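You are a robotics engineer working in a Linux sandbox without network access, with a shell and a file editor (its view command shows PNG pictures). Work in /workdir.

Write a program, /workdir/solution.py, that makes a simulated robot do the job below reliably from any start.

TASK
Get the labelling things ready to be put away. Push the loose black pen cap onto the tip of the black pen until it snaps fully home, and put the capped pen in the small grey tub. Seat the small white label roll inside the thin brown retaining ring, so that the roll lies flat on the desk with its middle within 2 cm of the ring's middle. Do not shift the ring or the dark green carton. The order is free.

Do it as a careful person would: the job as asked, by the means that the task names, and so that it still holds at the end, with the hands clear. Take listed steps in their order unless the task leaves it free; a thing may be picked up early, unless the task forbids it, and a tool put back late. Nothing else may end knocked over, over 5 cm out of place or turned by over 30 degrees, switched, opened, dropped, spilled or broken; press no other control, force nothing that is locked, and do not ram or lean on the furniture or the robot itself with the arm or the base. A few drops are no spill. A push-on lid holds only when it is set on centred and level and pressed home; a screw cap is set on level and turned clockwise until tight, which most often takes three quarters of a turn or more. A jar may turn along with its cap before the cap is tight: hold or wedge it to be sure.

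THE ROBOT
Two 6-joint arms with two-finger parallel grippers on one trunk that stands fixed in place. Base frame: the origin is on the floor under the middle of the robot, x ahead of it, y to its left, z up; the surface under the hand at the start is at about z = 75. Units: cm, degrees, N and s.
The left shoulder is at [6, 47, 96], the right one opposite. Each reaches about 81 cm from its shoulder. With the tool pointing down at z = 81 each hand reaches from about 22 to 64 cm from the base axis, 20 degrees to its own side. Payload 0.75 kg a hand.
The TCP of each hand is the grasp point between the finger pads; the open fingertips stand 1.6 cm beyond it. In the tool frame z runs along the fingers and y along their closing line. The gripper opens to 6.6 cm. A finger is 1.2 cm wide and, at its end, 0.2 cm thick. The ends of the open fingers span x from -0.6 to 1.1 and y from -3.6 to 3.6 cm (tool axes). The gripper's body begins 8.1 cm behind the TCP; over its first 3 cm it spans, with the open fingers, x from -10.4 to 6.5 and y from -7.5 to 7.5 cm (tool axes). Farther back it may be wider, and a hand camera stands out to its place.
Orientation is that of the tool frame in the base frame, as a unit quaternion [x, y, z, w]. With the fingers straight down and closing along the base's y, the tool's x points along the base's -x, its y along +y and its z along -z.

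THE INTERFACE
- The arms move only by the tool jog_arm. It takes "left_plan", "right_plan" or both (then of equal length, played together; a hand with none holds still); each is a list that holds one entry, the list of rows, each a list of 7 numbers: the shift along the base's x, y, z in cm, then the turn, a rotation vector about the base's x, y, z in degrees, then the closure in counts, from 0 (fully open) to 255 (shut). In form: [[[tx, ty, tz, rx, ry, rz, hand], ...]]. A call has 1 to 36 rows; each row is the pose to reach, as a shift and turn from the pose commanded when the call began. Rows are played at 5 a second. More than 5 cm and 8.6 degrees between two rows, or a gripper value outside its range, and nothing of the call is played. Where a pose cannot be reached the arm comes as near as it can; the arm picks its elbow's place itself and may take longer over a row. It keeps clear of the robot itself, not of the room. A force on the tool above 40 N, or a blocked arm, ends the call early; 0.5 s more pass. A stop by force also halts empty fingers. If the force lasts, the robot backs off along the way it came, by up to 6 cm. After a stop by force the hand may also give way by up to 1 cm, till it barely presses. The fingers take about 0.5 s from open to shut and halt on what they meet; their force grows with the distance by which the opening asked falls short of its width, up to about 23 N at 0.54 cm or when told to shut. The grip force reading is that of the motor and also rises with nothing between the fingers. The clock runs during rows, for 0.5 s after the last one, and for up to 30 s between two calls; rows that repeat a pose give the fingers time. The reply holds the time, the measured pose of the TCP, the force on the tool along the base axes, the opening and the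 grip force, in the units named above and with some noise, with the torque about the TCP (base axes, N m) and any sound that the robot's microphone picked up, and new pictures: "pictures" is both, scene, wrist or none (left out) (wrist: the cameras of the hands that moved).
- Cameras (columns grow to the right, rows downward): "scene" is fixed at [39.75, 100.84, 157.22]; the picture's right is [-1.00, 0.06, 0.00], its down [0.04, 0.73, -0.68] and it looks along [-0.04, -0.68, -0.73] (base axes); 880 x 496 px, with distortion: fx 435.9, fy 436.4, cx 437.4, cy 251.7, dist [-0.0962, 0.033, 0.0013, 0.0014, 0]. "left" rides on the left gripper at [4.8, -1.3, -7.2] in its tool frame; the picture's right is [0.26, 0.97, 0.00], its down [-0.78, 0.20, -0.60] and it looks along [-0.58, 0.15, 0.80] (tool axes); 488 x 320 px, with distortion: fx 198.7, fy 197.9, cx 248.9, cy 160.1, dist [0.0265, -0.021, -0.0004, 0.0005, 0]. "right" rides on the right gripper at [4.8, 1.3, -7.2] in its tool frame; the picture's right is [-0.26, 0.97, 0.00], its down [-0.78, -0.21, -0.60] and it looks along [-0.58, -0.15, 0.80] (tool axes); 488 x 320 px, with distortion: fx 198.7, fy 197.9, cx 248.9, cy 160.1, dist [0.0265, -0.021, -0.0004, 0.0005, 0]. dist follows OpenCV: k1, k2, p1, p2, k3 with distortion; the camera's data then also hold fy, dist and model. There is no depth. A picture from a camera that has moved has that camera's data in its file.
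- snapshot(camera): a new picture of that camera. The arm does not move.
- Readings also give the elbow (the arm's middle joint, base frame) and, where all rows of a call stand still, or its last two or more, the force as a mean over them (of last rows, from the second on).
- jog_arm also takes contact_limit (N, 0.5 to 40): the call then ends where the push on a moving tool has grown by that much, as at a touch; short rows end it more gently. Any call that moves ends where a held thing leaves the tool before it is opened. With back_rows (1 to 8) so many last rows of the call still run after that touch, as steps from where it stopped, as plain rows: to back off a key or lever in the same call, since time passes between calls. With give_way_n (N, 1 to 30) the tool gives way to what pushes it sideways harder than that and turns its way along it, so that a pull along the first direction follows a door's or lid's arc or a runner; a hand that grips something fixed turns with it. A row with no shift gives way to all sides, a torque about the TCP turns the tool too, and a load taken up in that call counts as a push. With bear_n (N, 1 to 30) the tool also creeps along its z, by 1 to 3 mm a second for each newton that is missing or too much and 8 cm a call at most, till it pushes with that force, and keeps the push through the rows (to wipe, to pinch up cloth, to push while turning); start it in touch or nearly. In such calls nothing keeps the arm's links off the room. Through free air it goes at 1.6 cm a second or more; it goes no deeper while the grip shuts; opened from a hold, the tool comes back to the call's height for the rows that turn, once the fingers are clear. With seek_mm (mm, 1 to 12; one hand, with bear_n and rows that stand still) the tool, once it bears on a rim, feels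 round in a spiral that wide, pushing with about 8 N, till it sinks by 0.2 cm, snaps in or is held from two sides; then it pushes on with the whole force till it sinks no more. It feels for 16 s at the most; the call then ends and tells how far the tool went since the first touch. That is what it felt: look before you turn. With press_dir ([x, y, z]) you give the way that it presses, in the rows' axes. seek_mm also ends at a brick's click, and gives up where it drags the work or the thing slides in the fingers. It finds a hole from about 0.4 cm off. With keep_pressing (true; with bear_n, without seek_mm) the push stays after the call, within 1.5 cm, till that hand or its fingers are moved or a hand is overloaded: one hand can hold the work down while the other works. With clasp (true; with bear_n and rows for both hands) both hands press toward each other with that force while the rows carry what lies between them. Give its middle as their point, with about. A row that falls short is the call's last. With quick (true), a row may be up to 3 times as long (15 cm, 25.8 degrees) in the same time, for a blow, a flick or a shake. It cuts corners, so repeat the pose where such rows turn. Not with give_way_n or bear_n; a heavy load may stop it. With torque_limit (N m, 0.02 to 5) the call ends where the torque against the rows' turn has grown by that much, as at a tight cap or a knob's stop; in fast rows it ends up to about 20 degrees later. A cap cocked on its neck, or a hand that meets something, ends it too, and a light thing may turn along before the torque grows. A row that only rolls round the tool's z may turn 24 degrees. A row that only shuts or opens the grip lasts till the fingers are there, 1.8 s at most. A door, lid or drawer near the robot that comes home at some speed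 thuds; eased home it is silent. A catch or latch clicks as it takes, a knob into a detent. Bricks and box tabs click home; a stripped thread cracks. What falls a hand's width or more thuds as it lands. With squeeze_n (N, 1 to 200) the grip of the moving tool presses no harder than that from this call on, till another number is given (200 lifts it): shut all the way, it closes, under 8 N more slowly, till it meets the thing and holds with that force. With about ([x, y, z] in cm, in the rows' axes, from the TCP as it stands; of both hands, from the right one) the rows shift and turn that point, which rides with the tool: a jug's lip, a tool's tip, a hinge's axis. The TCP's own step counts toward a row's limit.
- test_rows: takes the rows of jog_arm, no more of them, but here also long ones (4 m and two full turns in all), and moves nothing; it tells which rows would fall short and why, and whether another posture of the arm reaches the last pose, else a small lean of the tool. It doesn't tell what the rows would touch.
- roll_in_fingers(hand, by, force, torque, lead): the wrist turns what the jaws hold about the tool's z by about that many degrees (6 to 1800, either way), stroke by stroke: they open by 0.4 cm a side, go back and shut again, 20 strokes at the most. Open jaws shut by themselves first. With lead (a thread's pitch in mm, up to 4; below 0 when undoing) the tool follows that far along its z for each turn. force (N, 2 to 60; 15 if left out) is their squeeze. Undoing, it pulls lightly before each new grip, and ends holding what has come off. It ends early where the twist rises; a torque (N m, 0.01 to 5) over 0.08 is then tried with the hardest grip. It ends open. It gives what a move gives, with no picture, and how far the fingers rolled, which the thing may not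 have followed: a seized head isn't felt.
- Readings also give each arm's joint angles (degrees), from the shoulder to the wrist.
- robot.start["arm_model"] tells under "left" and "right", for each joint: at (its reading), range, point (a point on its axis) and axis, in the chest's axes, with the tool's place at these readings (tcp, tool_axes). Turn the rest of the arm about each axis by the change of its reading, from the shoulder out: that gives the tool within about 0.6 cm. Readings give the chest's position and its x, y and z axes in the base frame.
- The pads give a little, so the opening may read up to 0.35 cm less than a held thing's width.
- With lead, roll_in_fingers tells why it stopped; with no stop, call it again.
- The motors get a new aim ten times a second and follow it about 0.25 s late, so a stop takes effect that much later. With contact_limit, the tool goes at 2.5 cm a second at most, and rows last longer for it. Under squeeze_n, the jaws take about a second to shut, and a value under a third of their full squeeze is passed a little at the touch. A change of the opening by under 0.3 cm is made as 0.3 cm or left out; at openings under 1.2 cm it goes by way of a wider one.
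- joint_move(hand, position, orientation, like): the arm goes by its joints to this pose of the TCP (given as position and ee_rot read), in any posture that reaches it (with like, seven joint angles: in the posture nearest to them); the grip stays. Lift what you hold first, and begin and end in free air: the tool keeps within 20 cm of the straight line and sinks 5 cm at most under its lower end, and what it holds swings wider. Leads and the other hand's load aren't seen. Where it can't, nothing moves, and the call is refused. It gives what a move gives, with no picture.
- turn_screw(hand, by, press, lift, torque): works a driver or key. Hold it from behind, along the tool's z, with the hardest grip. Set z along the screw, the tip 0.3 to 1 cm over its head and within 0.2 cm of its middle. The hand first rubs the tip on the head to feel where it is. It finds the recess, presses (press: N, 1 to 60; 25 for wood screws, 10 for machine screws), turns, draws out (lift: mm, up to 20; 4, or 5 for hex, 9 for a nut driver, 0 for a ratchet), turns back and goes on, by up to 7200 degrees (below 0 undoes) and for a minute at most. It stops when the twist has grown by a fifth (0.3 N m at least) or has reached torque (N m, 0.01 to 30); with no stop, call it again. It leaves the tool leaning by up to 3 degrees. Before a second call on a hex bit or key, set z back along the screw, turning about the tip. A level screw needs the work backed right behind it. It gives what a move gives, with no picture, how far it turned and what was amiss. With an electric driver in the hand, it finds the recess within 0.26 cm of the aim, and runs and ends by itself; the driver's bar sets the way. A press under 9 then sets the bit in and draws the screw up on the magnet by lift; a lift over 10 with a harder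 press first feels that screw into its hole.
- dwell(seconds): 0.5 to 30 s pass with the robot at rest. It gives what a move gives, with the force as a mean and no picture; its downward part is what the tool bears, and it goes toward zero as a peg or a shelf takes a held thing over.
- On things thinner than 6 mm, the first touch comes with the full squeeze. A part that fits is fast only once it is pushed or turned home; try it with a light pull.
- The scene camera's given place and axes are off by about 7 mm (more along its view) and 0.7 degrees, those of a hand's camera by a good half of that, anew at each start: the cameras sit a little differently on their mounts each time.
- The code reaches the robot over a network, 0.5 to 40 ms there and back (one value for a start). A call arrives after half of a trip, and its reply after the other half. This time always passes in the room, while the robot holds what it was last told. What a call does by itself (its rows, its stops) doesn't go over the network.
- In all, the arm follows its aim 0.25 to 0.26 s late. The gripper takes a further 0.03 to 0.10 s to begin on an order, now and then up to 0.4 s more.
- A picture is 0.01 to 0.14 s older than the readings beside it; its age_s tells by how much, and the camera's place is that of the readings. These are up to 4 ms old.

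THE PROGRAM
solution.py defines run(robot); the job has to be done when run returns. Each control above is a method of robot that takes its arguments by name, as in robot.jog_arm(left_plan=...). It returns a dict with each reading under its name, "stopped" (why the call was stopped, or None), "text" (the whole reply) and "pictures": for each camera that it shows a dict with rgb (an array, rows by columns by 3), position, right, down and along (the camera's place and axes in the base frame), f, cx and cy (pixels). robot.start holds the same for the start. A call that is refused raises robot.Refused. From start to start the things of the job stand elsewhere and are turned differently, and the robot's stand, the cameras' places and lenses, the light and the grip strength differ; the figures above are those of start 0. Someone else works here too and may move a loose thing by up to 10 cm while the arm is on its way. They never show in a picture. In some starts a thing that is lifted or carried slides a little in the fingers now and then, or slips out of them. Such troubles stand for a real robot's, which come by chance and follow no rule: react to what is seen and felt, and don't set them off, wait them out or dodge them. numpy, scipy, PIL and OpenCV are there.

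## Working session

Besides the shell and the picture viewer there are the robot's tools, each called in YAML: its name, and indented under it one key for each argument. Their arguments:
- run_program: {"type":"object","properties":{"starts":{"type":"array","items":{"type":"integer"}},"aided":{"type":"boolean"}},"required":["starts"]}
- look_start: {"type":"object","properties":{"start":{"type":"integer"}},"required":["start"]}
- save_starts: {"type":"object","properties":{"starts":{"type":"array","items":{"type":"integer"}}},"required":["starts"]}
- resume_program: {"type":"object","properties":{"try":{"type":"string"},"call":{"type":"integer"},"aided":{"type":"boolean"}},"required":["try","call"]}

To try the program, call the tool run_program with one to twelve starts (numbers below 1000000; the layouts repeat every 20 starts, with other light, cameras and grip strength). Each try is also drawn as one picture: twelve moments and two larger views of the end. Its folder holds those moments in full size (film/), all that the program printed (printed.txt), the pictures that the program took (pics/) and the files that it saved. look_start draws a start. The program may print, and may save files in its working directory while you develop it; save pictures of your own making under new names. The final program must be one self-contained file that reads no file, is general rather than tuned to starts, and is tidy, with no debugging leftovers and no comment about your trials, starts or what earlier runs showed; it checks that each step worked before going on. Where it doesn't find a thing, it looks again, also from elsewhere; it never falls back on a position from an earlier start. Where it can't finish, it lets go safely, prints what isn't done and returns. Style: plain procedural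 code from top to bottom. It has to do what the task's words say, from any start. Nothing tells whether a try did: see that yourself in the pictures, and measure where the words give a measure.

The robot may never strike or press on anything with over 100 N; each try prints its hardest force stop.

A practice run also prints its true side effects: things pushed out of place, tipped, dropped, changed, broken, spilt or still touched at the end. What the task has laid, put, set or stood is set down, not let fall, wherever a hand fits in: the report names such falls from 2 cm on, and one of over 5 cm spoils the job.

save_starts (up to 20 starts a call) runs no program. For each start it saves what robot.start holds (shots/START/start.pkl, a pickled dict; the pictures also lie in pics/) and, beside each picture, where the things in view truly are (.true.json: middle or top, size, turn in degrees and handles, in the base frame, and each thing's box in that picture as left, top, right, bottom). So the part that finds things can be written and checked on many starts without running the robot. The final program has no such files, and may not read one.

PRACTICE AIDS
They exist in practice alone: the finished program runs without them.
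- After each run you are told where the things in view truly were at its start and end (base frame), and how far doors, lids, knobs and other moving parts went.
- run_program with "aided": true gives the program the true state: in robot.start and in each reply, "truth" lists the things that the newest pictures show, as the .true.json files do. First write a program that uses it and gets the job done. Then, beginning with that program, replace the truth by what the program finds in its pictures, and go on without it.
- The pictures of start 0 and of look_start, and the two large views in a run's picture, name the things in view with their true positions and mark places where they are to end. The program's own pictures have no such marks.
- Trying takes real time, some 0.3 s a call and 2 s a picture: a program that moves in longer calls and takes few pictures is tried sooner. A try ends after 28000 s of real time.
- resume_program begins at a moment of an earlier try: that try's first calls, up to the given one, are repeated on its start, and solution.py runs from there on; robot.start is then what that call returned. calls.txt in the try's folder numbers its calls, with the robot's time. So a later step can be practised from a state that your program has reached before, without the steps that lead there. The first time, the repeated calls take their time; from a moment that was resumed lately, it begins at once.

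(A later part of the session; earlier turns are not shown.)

run_program:
  starts: [510,511,512,513,514,515,516,517,518,519]

```text
start 510: the program ran to its end; ended at 251 s after 168 calls; force stops 0; side effects: none; picture: runs/042_start510/film.png
truly, at the start (base frame, cm): gel pen middle [57.0, -0.8, 85.8], turned -90.0 degrees; desk waste tub middle [46.5, 18.0, 78.0], turned -118.0 degrees; small label roll middle [58.0, -28.2, 76.8], turned 114.0 degrees; bare desk strip top [47.7, 8.0, 75.0], turned -90.0 degrees; near dust flap of the y-series carton middle [61.7, 47.5, 86.7], turned to 142.0 degrees (shut 0.0, open 150.0); pen cap middle [52.7, -8.5, 85.7], turned 0.0 degrees; ink pad middle [67.0, 62.0, 75.6], turned -90.0 degrees; sealed cragfil carton middle [53.0, -5.0, 80.1], turned -90.0 degrees; y-series carton tuck flap middle [72.8, 41.1, 95.7], turned to 18.0 degrees (shut 4.0, open 90.0); brown rubber band middle [42.1, -39.5, 75.1], turned -89.0 degrees; rubber stamp middle [76.0, 62.0, 78.9], turned -90.0 degrees
truly, at the end (base frame, cm): gel pen middle [46.9, 17.2, 78.1], turned 28.0 degrees; desk waste tub middle [46.4, 18.2, 78.0], turned -118.0 degrees; small label roll middle [42.1, -39.4, 76.8], turned 112.0 degrees; bare desk strip top [47.7, 8.0, 75.0], turned -90.0 degrees; pen cap middle [44.1, 22.9, 76.4], turned -163.0 degrees; brown rubber band middle [42.1, -39.5, 75.1], turned -89.0 degrees; near dust flap of the y-series carton middle [61.7, 47.5, 86.7], turned to 142.0 degrees (shut 0.0, open 150.0); sealed cragfil carton middle [53.0, -5.0, 80.1], turned -90.0 degrees; y-series carton tuck flap middle [72.8, 41.1, 95.7], turned to 18.0 degrees (shut 4.0, open 90.0); y-series carton lid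 middle [72.8, 41.0, 90.4], turned to 100.0 degrees (shut 0.0, open 175.0); sponge middle [67.0, -45.0, 76.6]; lot k pouch middle [72.1, 32.4, 77.2]; lot k pouch middle [71.9, 32.4, 76.3]; lot k pouch middle [71.7, 32.4, 75.4]; protective film middle [71.9, 17.5, 75.6], its own corners [[63.4, 20.4, 75.6], [63.9, 13.5, 75.6], [79.6, 14.6, 75.6], [79.1, 21.5, 75.6]], 100% lying open; filmed phone screen middle [71.5, 17.5, 75.4], turned -86.0 degrees
truly, parts that move: near dust flap of the y-series carton turns from 0 (shut) to 150 (open) degrees: 142 at the start, 142 to 142 on the way, 142 at the end; y-series carton tuck flap turns from 4 (shut) to 90 (open) degrees: 18 at the start, 18 to 18 on the way, 18 at the end; y-series carton lid turns from 0 (shut) to 175 (open) degrees: 100 at the start, 100 to 100 on the way, 100 at the end; tester switch turns from -12 (shut) to 12 (open) degrees: -12 at the start, -12 to -12 on the way, -12 at the end; test key slides from 0 (shut) to 2 (open) mm: -0 at the start, -0 to -0 on the way, -0 at the end; contact bar turns from 0 (shut) to 110 (open) degrees: 110 at the start, 110 to 110 on the way, 110 at the end
done: cap the pen
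done: put the pen in the tub
done: seat the roll in the ring

start 511: the program ran to its end; ended at 270 s after 183 calls; force stops 0; side effects: none; picture: runs/042_start511/film.png
truly, at the start (base frame, cm): gel pen middle [57.0, 4.2, 85.8], turned -90.0 degrees; desk waste tub middle [46.2, 17.3, 78.0], turned -40.0 degrees; small label roll middle [56.0, -11.4, 76.8], turned -13.0 degrees; bare desk strip top [47.7, 13.0, 75.0], turned -90.0 degrees; pen cap middle [52.7, -3.5, 85.7], turned 0.0 degrees; near dust flap of the y-series carton middle [61.7, 52.5, 86.7], turned to 142.0 degrees (shut 0.0, open 150.0); sealed cragfil carton middle [53.0, 0.0, 80.1], turned -90.0 degrees; brown rubber band middle [50.5, -31.9, 75.1], turned -89.0 degrees; ink pad middle [67.0, 67.0, 75.6], turned -90.0 degrees
truly, at the end (base frame, cm): gel pen middle [46.7, 17.5, 78.2], turned 109.0 degrees; desk waste tub middle [45.7, 17.2, 78.0], turned -40.0 degrees; small label roll middle [50.5, -31.8, 76.8], turned 18.0 degrees; bare desk strip top [47.7, 13.0, 75.0], turned -90.0 degrees; brown rubber band middle [50.5, -31.9, 75.1], turned -89.0 degrees; pen cap middle [40.5, 16.0, 76.4], turned -82.0 degrees; near dust flap of the y-series carton middle [61.7, 52.5, 86.7], turned to 142.0 degrees (shut 0.0, open 150.0); tester switch middle [69.4, -24.6, 78.9], turned to -12.0 degrees (shut -12.0, open 12.0); sponge middle [67.0, -40.0, 76.6]; y-series carton tuck flap middle [72.8, 46.1, 95.7], turned to 18.0 degrees (shut 4.0, open 90.0); y-series carton lid middle [72.8, 46.0, 90.4], turned to 100.0 degrees (shut 0.0, open 175.0); sealed cragfil carton middle [53.0, 0.0, 80.1], turned -90.0 degrees; lot k pouch middle [72.1, 37.3, 77.2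]; lot k pouch middle [72.0, 37.4, 76.3]; test key middle [74.8, -24.6, 78.8], slid to -0.0 (shut 0.0, open 0.2); protective film middle [71.9, 22.4, 75.6], its own corners [[63.4, 25.4, 75.6], [63.9, 18.5, 75.6], [79.6, 19.6, 75.6], [79.1, 26.5, 75.6]], 100% lying open
truly, parts that move: near dust flap of the y-series carton turns from 0 (shut) to 150 (open) degrees: 142 at the start, 142 to 142 on the way, 142 at the end; y-series carton tuck flap turns from 4 (shut) to 90 (open) degrees: 18 at the start, 18 to 18 on the way, 18 at the end; tester switch turns from -12 (shut) to 12 (open) degrees: -12 at the start, -12 to -12 on the way, -12 at the end; y-series carton lid turns from 0 (shut) to 175 (open) degrees: 100 at the start, 100 to 100 on the way, 100 at the end; test key slides from 0 (shut) to 2 (open) mm: -0 at the start, -0 to -0 on the way, -0 at the end; contact bar turns from 0 (shut) to 110 (open) degrees: 110 at the start, 110 to 110 on the way, 110 at the end
done: cap the pen
done: put the pen in the tub
done: seat the roll in the ring

start 512: the program ran to its end; ended at 259 s after 157 calls; force stops 0; side effects: none; picture: runs/042_start512/film.png
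truly, at the start (base frame, cm): gel pen middle [57.0, -0.8, 85.8], turned -90.0 degrees; desk waste tub middle [46.6, 8.9, 78.0], turned 60.0 degrees; small label roll middle [57.9, -31.4, 76.8], turned -64.0 degrees; bare desk strip top [47.7, 8.0, 75.0], turned -90.0 degrees; pen cap middle [52.7, -8.5, 85.7], turned 0.0 degrees; brown rubber band middle [40.7, -26.7, 75.1], turned -89.0 degrees; near dust flap of the y-series carton middle [61.7, 47.5, 86.7], turned to 142.0 degrees (shut 0.0, open 150.0); sealed cragfil carton middle [53.0, -5.0, 80.1], turned -90.0 degrees; ink pad middle [67.0, 62.0, 75.6], turned -90.0 degrees; tester switch middle [69.4, -29.6, 78.9], turned to -12.0 degrees (shut -12.0, open 12.0)
truly, at the end (base frame, cm): gel pen middle [45.5, 8.8, 78.1], turned -77.0 degrees; desk waste tub middle [46.6, 8.9, 78.0], turned 60.0 degrees; small label roll middle [40.7, -26.7, 76.8], turned -61.0 degrees; bare desk strip top [47.7, 8.0, 75.0], turned -90.0 degrees; brown rubber band middle [40.7, -26.7, 75.1], turned -89.0 degrees; near dust flap of the y-series carton middle [61.7, 47.5, 86.7], turned to 142.0 degrees (shut 0.0, open 150.0); pen cap middle [51.9, 9.5, 76.4], turned 96.0 degrees; sealed cragfil carton middle [53.0, -5.0, 80.1], turned -90.0 degrees; tester switch middle [69.4, -29.6, 78.9], turned to -12.0 degrees (shut -12.0, open 12.0); y-series carton tuck flap middle [72.8, 41.1, 95.7], turned to 18.0 degrees (shut 4.0, open 90.0); y-series carton lid middle [72.8, 41.0, 90.4], turned to 100.0 degrees (shut 0.0, open 175.0); sponge middle [67.0, -45.0, 76.6]; lot k pouch middle [72.1, 32.3, 77.2]; lot k pouch middle [72.0, 32.4, 76.3]; lot k pouch middle [71.7, 32.3, 75.4]; test key middle [74.8, -29.6, 78.8],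 slid to -0.0 (shut 0.0, open 0.2)
truly, parts that move: near dust flap of the y-series carton turns from 0 (shut) to 150 (open) degrees: 142 at the start, 142 to 142 on the way, 142 at the end; tester switch turns from -12 (shut) to 12 (open) degrees: -12 at the start, -12 to -12 on the way, -12 at the end; y-series carton tuck flap turns from 4 (shut) to 90 (open) degrees: 18 at the start, 18 to 18 on the way, 18 at the end; y-series carton lid turns from 0 (shut) to 175 (open) degrees: 100 at the start, 100 to 100 on the way, 100 at the end; test key slides from 0 (shut) to 2 (open) mm: -0 at the start, -0 to -0 on the way, -0 at the end; contact bar turns from 0 (shut) to 110 (open) degrees: 110 at the start, 110 to 110 on the way, 110 at the end
done: cap the pen
done: put the pen in the tub
done: seat the roll in the ring

start 513: the program ran to its end; ended at 234 s after 152 calls; force stops 0; side effects: none; picture: runs/042_start513/film.png
truly, at the start (base frame, cm): gel pen middle [52.0, 4.2, 85.8], turned -90.0 degrees; desk waste tub middle [41.2, 29.4, 78.0], turned 149.0 degrees; small label roll middle [39.4, -17.7, 76.8], turned -102.0 degrees; bare desk strip top [42.7, 13.0, 75.0], turned -90.0 degrees; pen cap middle [47.7, -3.5, 85.7], turned 0.0 degrees; sealed cragfil carton middle [48.0, 0.0, 80.1], turned -90.0 degrees; bare phone screen middle [66.2, 13.5, 75.4], turned -93.0 degrees; protective film middle [66.9, 22.4, 75.6], its own corners [[58.4, 25.4, 75.6], [58.9, 18.5, 75.6], [74.6, 19.6, 75.6], [74.1, 26.5, 75.6]], 100% lying open; filmed phone screen middle [66.5, 22.5, 75.4], turned -86.0 degrees; silicone work mat middle [67.5, 13.0, 75.1], turned -89.0 degrees; lot h pouch middle [67.1, 3.2, 75.6]
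truly, at the end (base frame, cm): gel pen middle [42.0, 29.8, 77.9], turned 117.0 degrees; desk waste tub middle [41.0, 29.3, 78.0], turned 150.0 degrees; small label roll middle [45.7, -35.9, 76.8], turned -101.0 degrees; bare desk strip top [42.7, 13.0, 75.0], turned -90.0 degrees; pen cap middle [36.1, 27.1, 76.2], turned -100.0 degrees; brown rubber band middle [45.5, -36.0, 75.1], turned -89.0 degrees; near dust flap of the y-series carton middle [56.7, 52.5, 86.7], turned to 142.0 degrees (shut 0.0, open 150.0); tester switch middle [64.4, -24.6, 78.9], turned to -12.0 degrees (shut -12.0, open 12.0); sponge middle [62.0, -40.0, 76.6]; y-series carton tuck flap middle [67.8, 46.1, 95.7], turned to 18.0 degrees (shut 4.0, open 90.0); y-series carton lid middle [67.8, 46.0, 90.4], turned to 100.0 degrees (shut 0.0, open 175.0); lot k pouch middle [67.1, 37.3, 77.2]; protective film middle [66.9, 22.4, 75.6], its own corners [[58.4, 25.4, 75.6], [58.9, 18.5, 75.6], [74.6, 19.6, 75.6], [74.1, 26.5, 75.6]], 100% lying open; filmed phone screen middle [66.5, 22.5, 75.4], turned -86.0 degrees; lot k pouch middle [67.0, 37.4, 76.3]; lot k pouch middle [66.7, 37.3, 75.4]
truly, parts that move: near dust flap of the y-series carton turns from 0 (shut) to 150 (open) degrees: 142 at the start, 142 to 142 on the way, 142 at the end; y-series carton tuck flap turns from 4 (shut) to 90 (open) degrees: 18 at the start, 18 to 18 on the way, 18 at the end; y-series carton lid turns from 0 (shut) to 175 (open) degrees: 100 at the start, 100 to 100 on the way, 100 at the end; tester switch turns from -12 (shut) to 12 (open) degrees: -12 at the start, -12 to -12 on the way, -12 at the end; test key slides from 0 (shut) to 2 (open) mm: -0 at the start, -0 to -0 on the way, -0 at the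 end; contact bar turns from 0 (shut) to 110 (open) degrees: 110 at the start, 110 to 110 on the way, 110 at the end
done: cap the pen
done: put the pen in the tub
done: seat the roll in the ring

start 514: the program ran to its end; ended at 243 s after 163 calls; force stops 0; side effects: none; picture: runs/042_start514/film.png
truly, at the start (base frame, cm): gel pen middle [52.0, 4.2, 85.8], turned -90.0 degrees; desk waste tub middle [36.0, 16.8, 78.0], turned 42.0 degrees; small label roll middle [38.0, -20.8, 76.8], turned -155.0 degrees; bare desk strip top [42.7, 13.0, 75.0], turned -90.0 degrees; near dust flap of the y-series carton middle [56.7, 52.5, 86.7], turned to 142.0 degrees (shut 0.0, open 150.0); ink pad middle [62.0, 67.0, 75.6], turned -90.0 degrees; pen cap middle [47.7, -3.5, 85.7], turned 0.0 degrees; y-series carton tuck flap middle [67.8, 46.1, 95.7], turned to 18.0 degrees (shut 4.0, open 90.0); y-series carton lid middle [67.8, 46.0, 90.4], turned to 100.0 degrees (shut 0.0, open 175.0); brown rubber band middle [38.4, -33.5, 75.1], turned -89.0 degrees; rubber stamp middle [71.0, 67.0, 78.9], turned -90.0 degrees; tuck-top y-series carton middle [68.0, 52.0, 80.1], turned -92.0 degrees; sealed cragfil carton middle [48.0, 0.0, 80.1], turned -90.0 degrees
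truly, at the end (base frame, cm): gel pen middle [36.4, 16.7, 77.9], turned 82.0 degrees; desk waste tub middle [35.3, 16.9, 78.0], turned 42.0 degrees; small label roll middle [38.6, -33.4, 76.8], turned -155.0 degrees; bare desk strip top [42.7, 13.0, 75.0], turned -90.0 degrees; brown rubber band middle [38.4, -33.5, 75.1], turned -89.0 degrees; pen cap middle [30.1, 17.9, 76.2], turned -125.0 degrees; near dust flap of the y-series carton middle [56.7, 52.5, 86.7], turned to 142.0 degrees (shut 0.0, open 150.0); tester switch middle [64.4, -24.6, 78.9], turned to -12.0 degrees (shut -12.0, open 12.0); sponge middle [62.0, -40.0, 76.6]; y-series carton tuck flap middle [67.8, 46.1, 95.7], turned to 18.0 degrees (shut 4.0, open 90.0); y-series carton lid middle [67.8, 46.0, 90.4], turned to 100.0 degrees (shut 0.0, open 175.0); lot k pouch middle [67.1, 37.4, 77.2]; lot k pouch middle [66.9, 37.4, 76.3]; protective film middle [66.9, 22.5, 75.6], its own corners [[58.4, 25.4, 75.6], [58.9, 18.5, 75.6], [74.6, 19.6, 75.6], [74.1, 26.5, 75.6]], 100% lying open; filmed phone screen middle [66.5, 22.5, 75.4], turned -86.0 degrees; test key middle [69.8, -24.6, 78.8], slid to -0.0 (shut 0.0, open 0.2)
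truly, parts that move: near dust flap of the y-series carton turns from 0 (shut) to 150 (open) degrees: 142 at the start, 142 to 142 on the way, 142 at the end; y-series carton tuck flap turns from 4 (shut) to 90 (open) degrees: 18 at the start, 18 to 18 on the way, 18 at the end; y-series carton lid turns from 0 (shut) to 175 (open) degrees: 100 at the start, 100 to 100 on the way, 100 at the end; tester switch turns from -12 (shut) to 12 (open) degrees: -12 at the start, -12 to -12 on the way, -12 at the end; test key slides from 0 (shut) to 2 (open) mm: -0 at the start, -0 to -0 on the way, -0 at the end; contact bar turns from 0 (shut) to 110 (open) degrees: 110 at the start, 110 to 110 on the way, 110 at the end
done: cap the pen
done: put the pen in the tub
done: seat the roll in the ring

start 515: the program ran to its end; ended at 261 s after 178 calls; force stops 0; side effects: none; picture: runs/042_start515/film.png
truly, at the start (base frame, cm): gel pen middle [52.0, -0.8, 85.8], turned -90.0 degrees; desk waste tub middle [42.0, 9.3, 78.0], turned -159.0 degrees; small label roll middle [50.0, -28.0, 76.8], turned -90.0 degrees; bare desk strip top [42.7, 8.0, 75.0], turned -90.0 degrees; pen cap middle [47.7, -8.5, 85.7], turned 0.0 degrees; brown rubber band middle [34.1, -29.0, 75.1], turned -91.0 degrees; near dust flap of the y-series carton middle [56.7, 47.5, 86.7], turned to 142.0 degrees (shut 0.0, open 150.0); sealed cragfil carton middle [48.0, -5.0, 80.1], turned -90.0 degrees; ink pad middle [62.0, 62.0, 75.6], turned -90.0 degrees; tester switch middle [64.4, -29.6, 78.9], turned to -12.0 degrees (shut -12.0, open 12.0); y-series carton tuck flap middle [67.8, 41.1, 95.7], turned to 18.0 degrees (shut 4.0, open 90.0); y-series carton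 lid middle [67.8, 41.0, 90.4], turned to 100.0 degrees (shut 0.0, open 175.0); rubber stamp middle [71.0, 62.0, 78.9], turned -90.0 degrees; sponge middle [62.0, -45.0, 76.6]; test key middle [69.8, -29.6, 78.8], slid to -0.0 (shut 0.0, open 0.2)
truly, at the end (base frame, cm): gel pen middle [42.3, 10.0, 77.9], turned 162.0 degrees; desk waste tub middle [42.0, 8.9, 78.0], turned -159.0 degrees; small label roll middle [34.1, -29.1, 76.8], turned -92.0 degrees; bare desk strip top [42.7, 8.0, 75.0], turned -90.0 degrees; brown rubber band middle [34.1, -29.0, 75.1], turned -91.0 degrees; near dust flap of the y-series carton middle [56.7, 47.5, 86.7], turned to 142.0 degrees (shut 0.0, open 150.0); y-series carton tuck flap middle [67.8, 41.1, 95.7], turned to 18.0 degrees (shut 4.0, open 90.0); y-series carton lid middle [67.8, 41.0, 90.4], turned to 100.0 degrees (shut 0.0, open 175.0); tester switch middle [64.4, -29.6, 78.9], turned to -12.0 degrees (shut -12.0, open 12.0); sealed cragfil carton middle [48.0, -5.0, 80.1], turned -90.0 degrees; lot k pouch middle [67.1, 32.3, 77.2]; sponge middle [62.0, -45.0, 76.6]; lot k pouch middle [67.0, 32.4, 76.3]; lot k pouch middle [66.7, 32.3, 75.4]; test key middle [69.8, -29.6, 78.8], slid to -0.0 (shut 0.0, open 0.2); pen cap middle [40.7, 3.7, 76.2], turned -36.0 degrees
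truly, parts that move: near dust flap of the y-series carton turns from 0 (shut) to 150 (open) degrees: 142 at the start, 142 to 142 on the way, 142 at the end; tester switch turns from -12 (shut) to 12 (open) degrees: -12 at the start, -12 to -12 on the way, -12 at the end; y-series carton tuck flap turns from 4 (shut) to 90 (open) degrees: 18 at the start, 18 to 18 on the way, 18 at the end; y-series carton lid turns from 0 (shut) to 175 (open) degrees: 100 at the start, 100 to 100 on the way, 100 at the end; test key slides from 0 (shut) to 2 (open) mm: -0 at the start, -0 to -0 on the way, -0 at the end; contact bar turns from 0 (shut) to 110 (open) degrees: 110 at the start, 110 to 110 on the way, 110 at the end
done: cap the pen
done: put the pen in the tub
done: seat the roll in the ring

start 516: the program ran to its end; ended at 241 s after 158 calls; force stops 0; side effects: none; picture: runs/042_start516/film.png
truly, at the start (base frame, cm): gel pen middle [57.0, 4.2, 85.8], turned -90.0 degrees; desk waste tub middle [43.1, 15.9, 78.0], turned 93.0 degrees; small label roll middle [51.5, -19.7, 76.8], turned 2.0 degrees; bare desk strip top [47.7, 13.0, 75.0], turned -90.0 degrees; near dust flap of the y-series carton middle [61.7, 52.5, 86.7], turned to 142.0 degrees (shut 0.0, open 150.0); pen cap middle [52.7, -3.5, 85.7], turned 0.0 degrees; ink pad middle [67.0, 67.0, 75.6], turned -90.0 degrees; sealed cragfil carton middle [53.0, 0.0, 80.1], turned -90.0 degrees; brown rubber band middle [40.0, -34.8, 75.1], turned -89.0 degrees; y-series carton tuck flap middle [72.8, 46.1, 95.7], turned to 18.0 degrees (shut 4.0, open 90.0); y-series carton lid middle [72.8, 46.0, 90.4], turned to 100.0 degrees (shut 0.0, open 175.0)
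truly, at the end (base frame, cm): gel pen middle [43.9, 16.6, 77.9], turned 133.0 degrees; desk waste tub middle [43.1, 15.9, 78.0], turned 93.0 degrees; small label roll middle [40.0, -34.9, 76.8], turned 5.0 degrees; bare desk strip top [47.7, 13.0, 75.0], turned -90.0 degrees; brown rubber band middle [40.0, -34.8, 75.1], turned -89.0 degrees; pen cap middle [39.1, 12.4, 76.2], turned -84.0 degrees; near dust flap of the y-series carton middle [61.7, 52.5, 86.7], turned to 142.0 degrees (shut 0.0, open 150.0); tester switch middle [69.4, -24.6, 78.9], turned to -12.0 degrees (shut -12.0, open 12.0); sponge middle [67.0, -40.0, 76.6]; y-series carton tuck flap middle [72.8, 46.1, 95.7], turned to 18.0 degrees (shut 4.0, open 90.0); y-series carton lid middle [72.8, 46.0, 90.4], turned to 100.0 degrees (shut 0.0, open 175.0); sealed cragfil carton middle [53.0, 0.0, 80.1], turned -90.0 degrees; lot k pouch middle [72.1, 37.3, 77.2]; protective film middle [71.9, 22.4, 75.6], its own corners [[63.4, 25.4, 75.6], [63.9, 18.5, 75.6], [79.6, 19.6, 75.6], [79.1, 26.5, 75.6]], 100% lying open; filmed phone screen middle [71.5, 22.5, 75.4], turned -86.0 degrees; lot k pouch middle [72.0, 37.4, 76.3]
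truly, parts that move: near dust flap of the y-series carton turns from 0 (shut) to 150 (open) degrees: 142 at the start, 142 to 142 on the way, 142 at the end; y-series carton tuck flap turns from 4 (shut) to 90 (open) degrees: 18 at the start, 18 to 18 on the way, 18 at the end; y-series carton lid turns from 0 (shut) to 175 (open) degrees: 100 at the start, 100 to 100 on the way, 100 at the end; tester switch turns from -12 (shut) to 12 (open) degrees: -12 at the start, -12 to -12 on the way, -12 at the end; test key slides from 0 (shut) to 2 (open) mm: -0 at the start, -0 to -0 on the way, -0 at the end; contact bar turns from 0 (shut) to 110 (open) degrees: 110 at the start, 110 to 110 on the way, 110 at the end
done: cap the pen
done: put the pen in the tub
done: seat the roll in the ring

start 517: the program ran to its end; ended at 242 s after 160 calls; force stops 0; side effects: none; picture: runs/042_start517/film.png
truly, at the start (base frame, cm): gel pen middle [57.0, 4.2, 85.8], turned -90.0 degrees; desk waste tub middle [45.8, 34.6, 78.0], turned 10.0 degrees; small label roll middle [53.6, -17.4, 76.8], turned -3.0 degrees; bare desk strip top [47.7, 13.0, 75.0], turned -90.0 degrees; pen cap middle [52.7, -3.5, 85.7], turned 0.0 degrees; sealed cragfil carton middle [53.0, 0.0, 80.1], turned -90.0 degrees; brown rubber band middle [39.4, -29.1, 75.1], turned -89.0 degrees; bare phone screen middle [71.2, 13.5, 75.4], turned -93.0 degrees; protective film middle [71.9, 22.4, 75.6], its own corners [[63.4, 25.4, 75.6], [63.9, 18.5, 75.6], [79.6, 19.6, 75.6], [79.1, 26.5, 75.6]], 100% lying open; filmed phone screen middle [71.5, 22.5, 75.4], turned -86.0 degrees; silicone work mat middle [72.5, 13.0, 75.1], turned -89.0 degrees; near dust flap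 of the y-series carton middle [61.7, 52.5, 86.7], turned to 142.0 degrees (shut 0.0, open 150.0); tester switch middle [69.4, -24.6, 78.9], turned to -12.0 degrees (shut -12.0, open 12.0); y-series carton tuck flap middle [72.8, 46.1, 95.7], turned to 18.0 degrees (shut 4.0, open 90.0); lot h pouch middle [72.1, 3.2, 75.6]
truly, at the end (base frame, cm): gel pen middle [46.3, 34.2, 77.9], turned 48.0 degrees; desk waste tub middle [45.5, 35.0, 78.0], turned 11.0 degrees; small label roll middle [39.6, -29.3, 76.8], turned -7.0 degrees; brown rubber band middle [39.4, -29.1, 75.1], turned -89.0 degrees; pen cap middle [41.6, 38.5, 76.2], turned -154.0 degrees; near dust flap of the y-series carton middle [61.7, 52.5, 86.7], turned to 142.0 degrees (shut 0.0, open 150.0); tester switch middle [69.4, -24.6, 78.9], turned to -12.0 degrees (shut -12.0, open 12.0); sponge middle [67.0, -40.0, 76.6]; y-series carton tuck flap middle [72.8, 46.1, 95.7], turned to 18.0 degrees (shut 4.0, open 90.0); y-series carton lid middle [72.8, 46.0, 90.4], turned to 100.0 degrees (shut 0.0, open 175.0); sealed cragfil carton middle [53.0, 0.0, 80.1], turned -90.0 degrees; lot k pouch middle [72.1, 37.3, 77.2]; lot k pouch middle [72.0, 37.4, 76.3]; protective film middle [71.9, 22.4, 75.6], its own corners [[63.4, 25.4, 75.6], [63.9, 18.5, 75.6], [79.6, 19.6, 75.6], [79.1, 26.5, 75.6]], 100% lying open; filmed phone screen middle [71.5, 22.5, 75.4], turned -86.0 degrees; lot k pouch middle [71.7, 37.3, 75.4]
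truly, parts that move: near dust flap of the y-series carton turns from 0 (shut) to 150 (open) degrees: 142 at the start, 142 to 142 on the way, 142 at the end; tester switch turns from -12 (shut) to 12 (open) degrees: -12 at the start, -12 to -12 on the way, -12 at the end; y-series carton tuck flap turns from 4 (shut) to 90 (open) degrees: 18 at the start, 18 to 18 on the way, 18 at the end; y-series carton lid turns from 0 (shut) to 175 (open) degrees: 100 at the start, 100 to 100 on the way, 100 at the end; test key slides from 0 (shut) to 2 (open) mm: -0 at the start, -0 to -0 on the way, -0 at the end; contact bar turns from 0 (shut) to 110 (open) degrees: 110 at the start, 110 to 110 on the way, 110 at the end
done: cap the pen
done: put the pen in the tub
done: seat the roll in the ring

start 518: the program ran to its end; ended at 246 s after 163 calls; force stops 0; side effects: none; picture: runs/042_start518/film.png
truly, at the start (base frame, cm): gel pen middle [57.0, 9.2, 85.8], turned -90.0 degrees; desk waste tub middle [43.2, 36.5, 78.0], turned 48.0 degrees; small label roll middle [55.6, -28.5, 76.8], turned -6.0 degrees; bare desk strip top [47.7, 18.0, 75.0], turned -90.0 degrees; pen cap middle [52.7, 1.5, 85.7], turned 0.0 degrees; brown rubber band middle [40.0, -14.4, 75.1], turned -89.0 degrees; sealed cragfil carton middle [53.0, 5.0, 80.1], turned -90.0 degrees; bare phone screen middle [71.2, 18.5, 75.4], turned -93.0 degrees; tester switch middle [69.4, -19.6, 78.9], turned to -12.0 degrees (shut -12.0, open 12.0); protective film middle [71.9, 27.5, 75.6], its own corners [[63.4, 30.4, 75.6], [63.9, 23.5, 75.6], [79.6, 24.6, 75.6], [79.1, 31.5, 75.6]], 100% lying open; filmed phone screen middle [71.5, 27.5, 75.4], turned -86.0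 degrees; silicone work mat middle [72.5, 18.0, 75.1], turned -89.0 degrees
truly, at the end (base frame, cm): gel pen middle [44.3, 36.4, 77.9], turned 87.0 degrees; desk waste tub middle [43.2, 36.5, 78.0], turned 48.0 degrees; small label roll middle [40.0, -14.3, 76.8], turned -7.0 degrees; bare desk strip top [47.7, 18.0, 75.0], turned -90.0 degrees; pen cap middle [37.9, 36.9, 76.2], turned -126.0 degrees; brown rubber band middle [40.0, -14.4, 75.1], turned -89.0 degrees; sealed cragfil carton middle [53.0, 5.1, 80.1], turned -90.0 degrees; sponge middle [67.0, -35.0, 76.6]; tester switch middle [69.4, -19.6, 78.9], turned to -12.0 degrees (shut -12.0, open 12.0); near dust flap of the y-series carton middle [61.7, 57.5, 86.7], turned to 142.0 degrees (shut 0.0, open 150.0); protective film middle [71.9, 27.5, 75.6], its own corners [[63.4, 30.4, 75.6], [63.9, 23.5, 75.6], [79.6, 24.6, 75.6], [79.1, 31.5, 75.6]], 100% lying open; filmed phone screen middle [71.5, 27.5, 75.4], turned -86.0 degrees; y-series carton tuck flap middle [72.8, 51.1, 95.7], turned to 18.0 degrees (shut 4.0, open 90.0); microfibre cloth middle [64.4, -51.3, 75.1], its own corners [[57.5, -44.8, 75.1], [58.1, -57.6, 75.2], [70.9, -57.5, 75.1], [70.3, -44.7, 75.3]], 100% lying open; y-series carton lid middle [72.8, 51.0, 90.4], turned to 100.0 degrees (shut 0.0, open 175.0); bare phone screen middle [71.2, 18.5, 75.4], turned -93.0 degrees
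truly, parts that move: tester switch turns from -12 (shut) to 12 (open) degrees: -12 at the start, -12 to -12 on the way, -12 at the end; near dust flap of the y-series carton turns from 0 (shut) to 150 (open) degrees: 142 at the start, 142 to 142 on the way, 142 at the end; y-series carton tuck flap turns from 4 (shut) to 90 (open) degrees: 18 at the start, 18 to 18 on the way, 18 at the end; y-series carton lid turns from 0 (shut) to 175 (open) degrees: 100 at the start, 100 to 100 on the way, 100 at the end; test key slides from 0 (shut) to 2 (open) mm: -0 at the start, -0 to -0 on the way, -0 at the end; contact bar turns from 0 (shut) to 110 (open) degrees: 110 at the start, 110 to 110 on the way, 110 at the end
done: cap the pen
done: put the pen in the tub
done: seat the roll in the ring

start 519: the program ran to its end; ended at 292 s after 178 calls; force stops 0; side effects: none; picture: runs/042_start519/film.png
truly, at the start (base frame, cm): gel pen middle [57.0, 9.2, 85.8], turned -90.0 degrees; desk waste tub middle [46.0, 36.9, 78.0], turned -174.0 degrees; small label roll middle [55.2, -20.6, 76.8], turned -160.0 degrees; bare desk strip top [47.7, 18.0, 75.0], turned -90.0 degrees; pen cap middle [52.7, 1.5, 85.7], turned 0.0 degrees; brown rubber band middle [43.8, -24.4, 75.1], turned -89.0 degrees; sealed cragfil carton middle [53.0, 5.0, 80.1], turned -90.0 degrees; tester switch middle [69.4, -19.6, 78.9], turned to -12.0 degrees (shut -12.0, open 12.0)
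truly, at the end (base frame, cm): gel pen middle [46.5, 37.8, 78.0], turned 153.0 degrees; desk waste tub middle [46.0, 36.9, 78.0], turned -174.0 degrees; small label roll middle [43.8, -24.4, 76.8], turned -162.0 degrees; bare desk strip top [47.7, 18.0, 75.0], turned -90.0 degrees; pen cap middle [43.4, 32.2, 76.3], turned -65.0 degrees; brown rubber band middle [43.8, -24.4, 75.1], turned -89.0 degrees; sealed cragfil carton middle [53.0, 5.0, 80.1], turned -90.0 degrees; sponge middle [67.0, -35.0, 76.6]; tester switch middle [69.4, -19.6, 78.9], turned to -12.0 degrees (shut -12.0, open 12.0); near dust flap of the y-series carton middle [61.7, 57.5, 86.7], turned to 142.0 degrees (shut 0.0, open 150.0); protective film middle [71.9, 27.5, 75.6], its own corners [[63.4, 30.4, 75.6], [63.9, 23.5, 75.6], [79.6, 24.6, 75.6], [79.1, 31.5, 75.6]], 100% lying open; filmed phone screen middle [71.5, 27.5, 75.4], turned -86.0 degrees; y-series carton tuck flap middle [72.8, 51.1, 95.7], turned to 18.0 degrees (shut 4.0, open 90.0); y-series carton lid middle [72.8, 51.0, 90.4], turned to 100.0 degrees (shut 0.0, open 175.0); microfibre cloth middle [64.4, -51.3, 75.1], its own corners [[57.5, -44.8, 75.1], [58.1, -57.6, 75.2], [70.9, -57.5, 75.1], [70.3, -44.7, 75.3]], 100% lying open; bare phone screen middle [71.2, 18.5, 75.4], turned -93.0 degrees
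truly, parts that move: tester switch turns from -12 (shut) to 12 (open) degrees: -12 at the start, -12 to -12 on the way, -12 at the end; near dust flap of the y-series carton turns from 0 (shut) to 150 (open) degrees: 142 at the start, 142 to 142 on the way, 142 at the end; y-series carton tuck flap turns from 4 (shut) to 90 (open) degrees: 18 at the start, 18 to 18 on the way, 18 at the end; y-series carton lid turns from 0 (shut) to 175 (open) degrees: 100 at the start, 100 to 100 on the way, 100 at the end; test key slides from 0 (shut) to 2 (open) mm: -0 at the start, -0 to -0 on the way, -0 at the end; contact bar turns from 0 (shut) to 110 (open) degrees: 110 at the start, 110 to 110 on the way, 110 at the end
done: cap the pen
done: put the pen in the tub
done: seat the roll in the ring
```

```bash
cd /workdir; md5sum solution.py runs/042_start519/solution.py dev/final_v4.py; cat runs/04[12]_*/printed.txt | sort | uniq -c; grep -ih "heard\|stopped\|thud\|left the tool" runs/04[12]_*/calls.txt | cut -c1-120 | sed 's/[0-9.]\+//g' | sort | uniq -c | head; head -3 runs/042_start519/calls.txt | cut -c1-200
```

```text
20301853f2b3fae477c756eff345c46e  solution.py
20301853f2b3fae477c756eff345c46e  runs/042_start519/solution.py
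20301853f2b3fae477c756eff345c46e  dev/final_v4.py
     20 done: cap the pen
     20 done: put the pen in the tub
     20 done: seat the roll in the ring
1 2.6 s jog_arm
2 2.6 s snapshot
3 2.6 s snapshot
```

View /workdir/runs/042_start519/film.png

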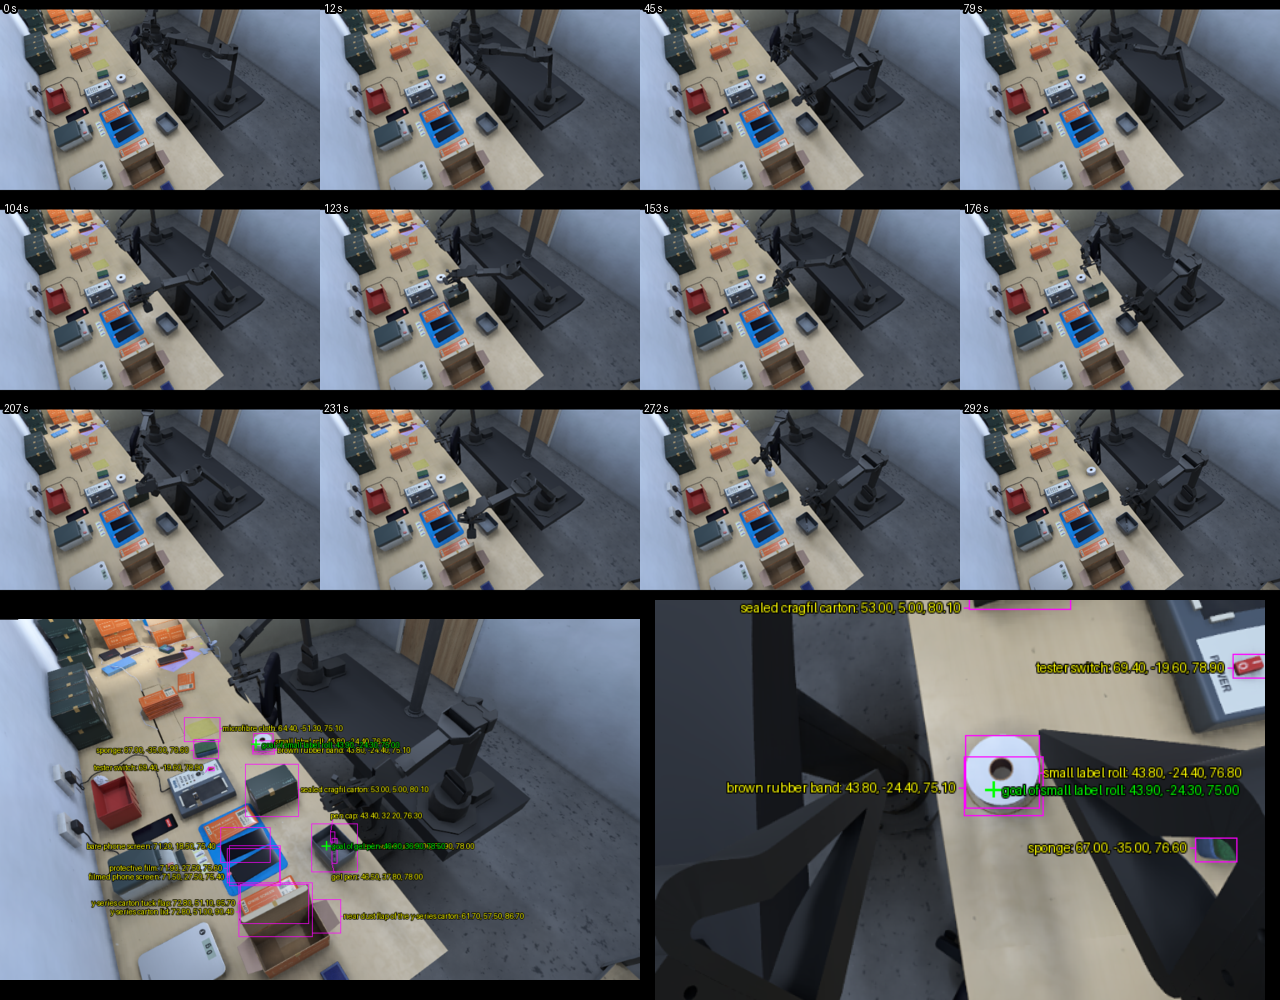

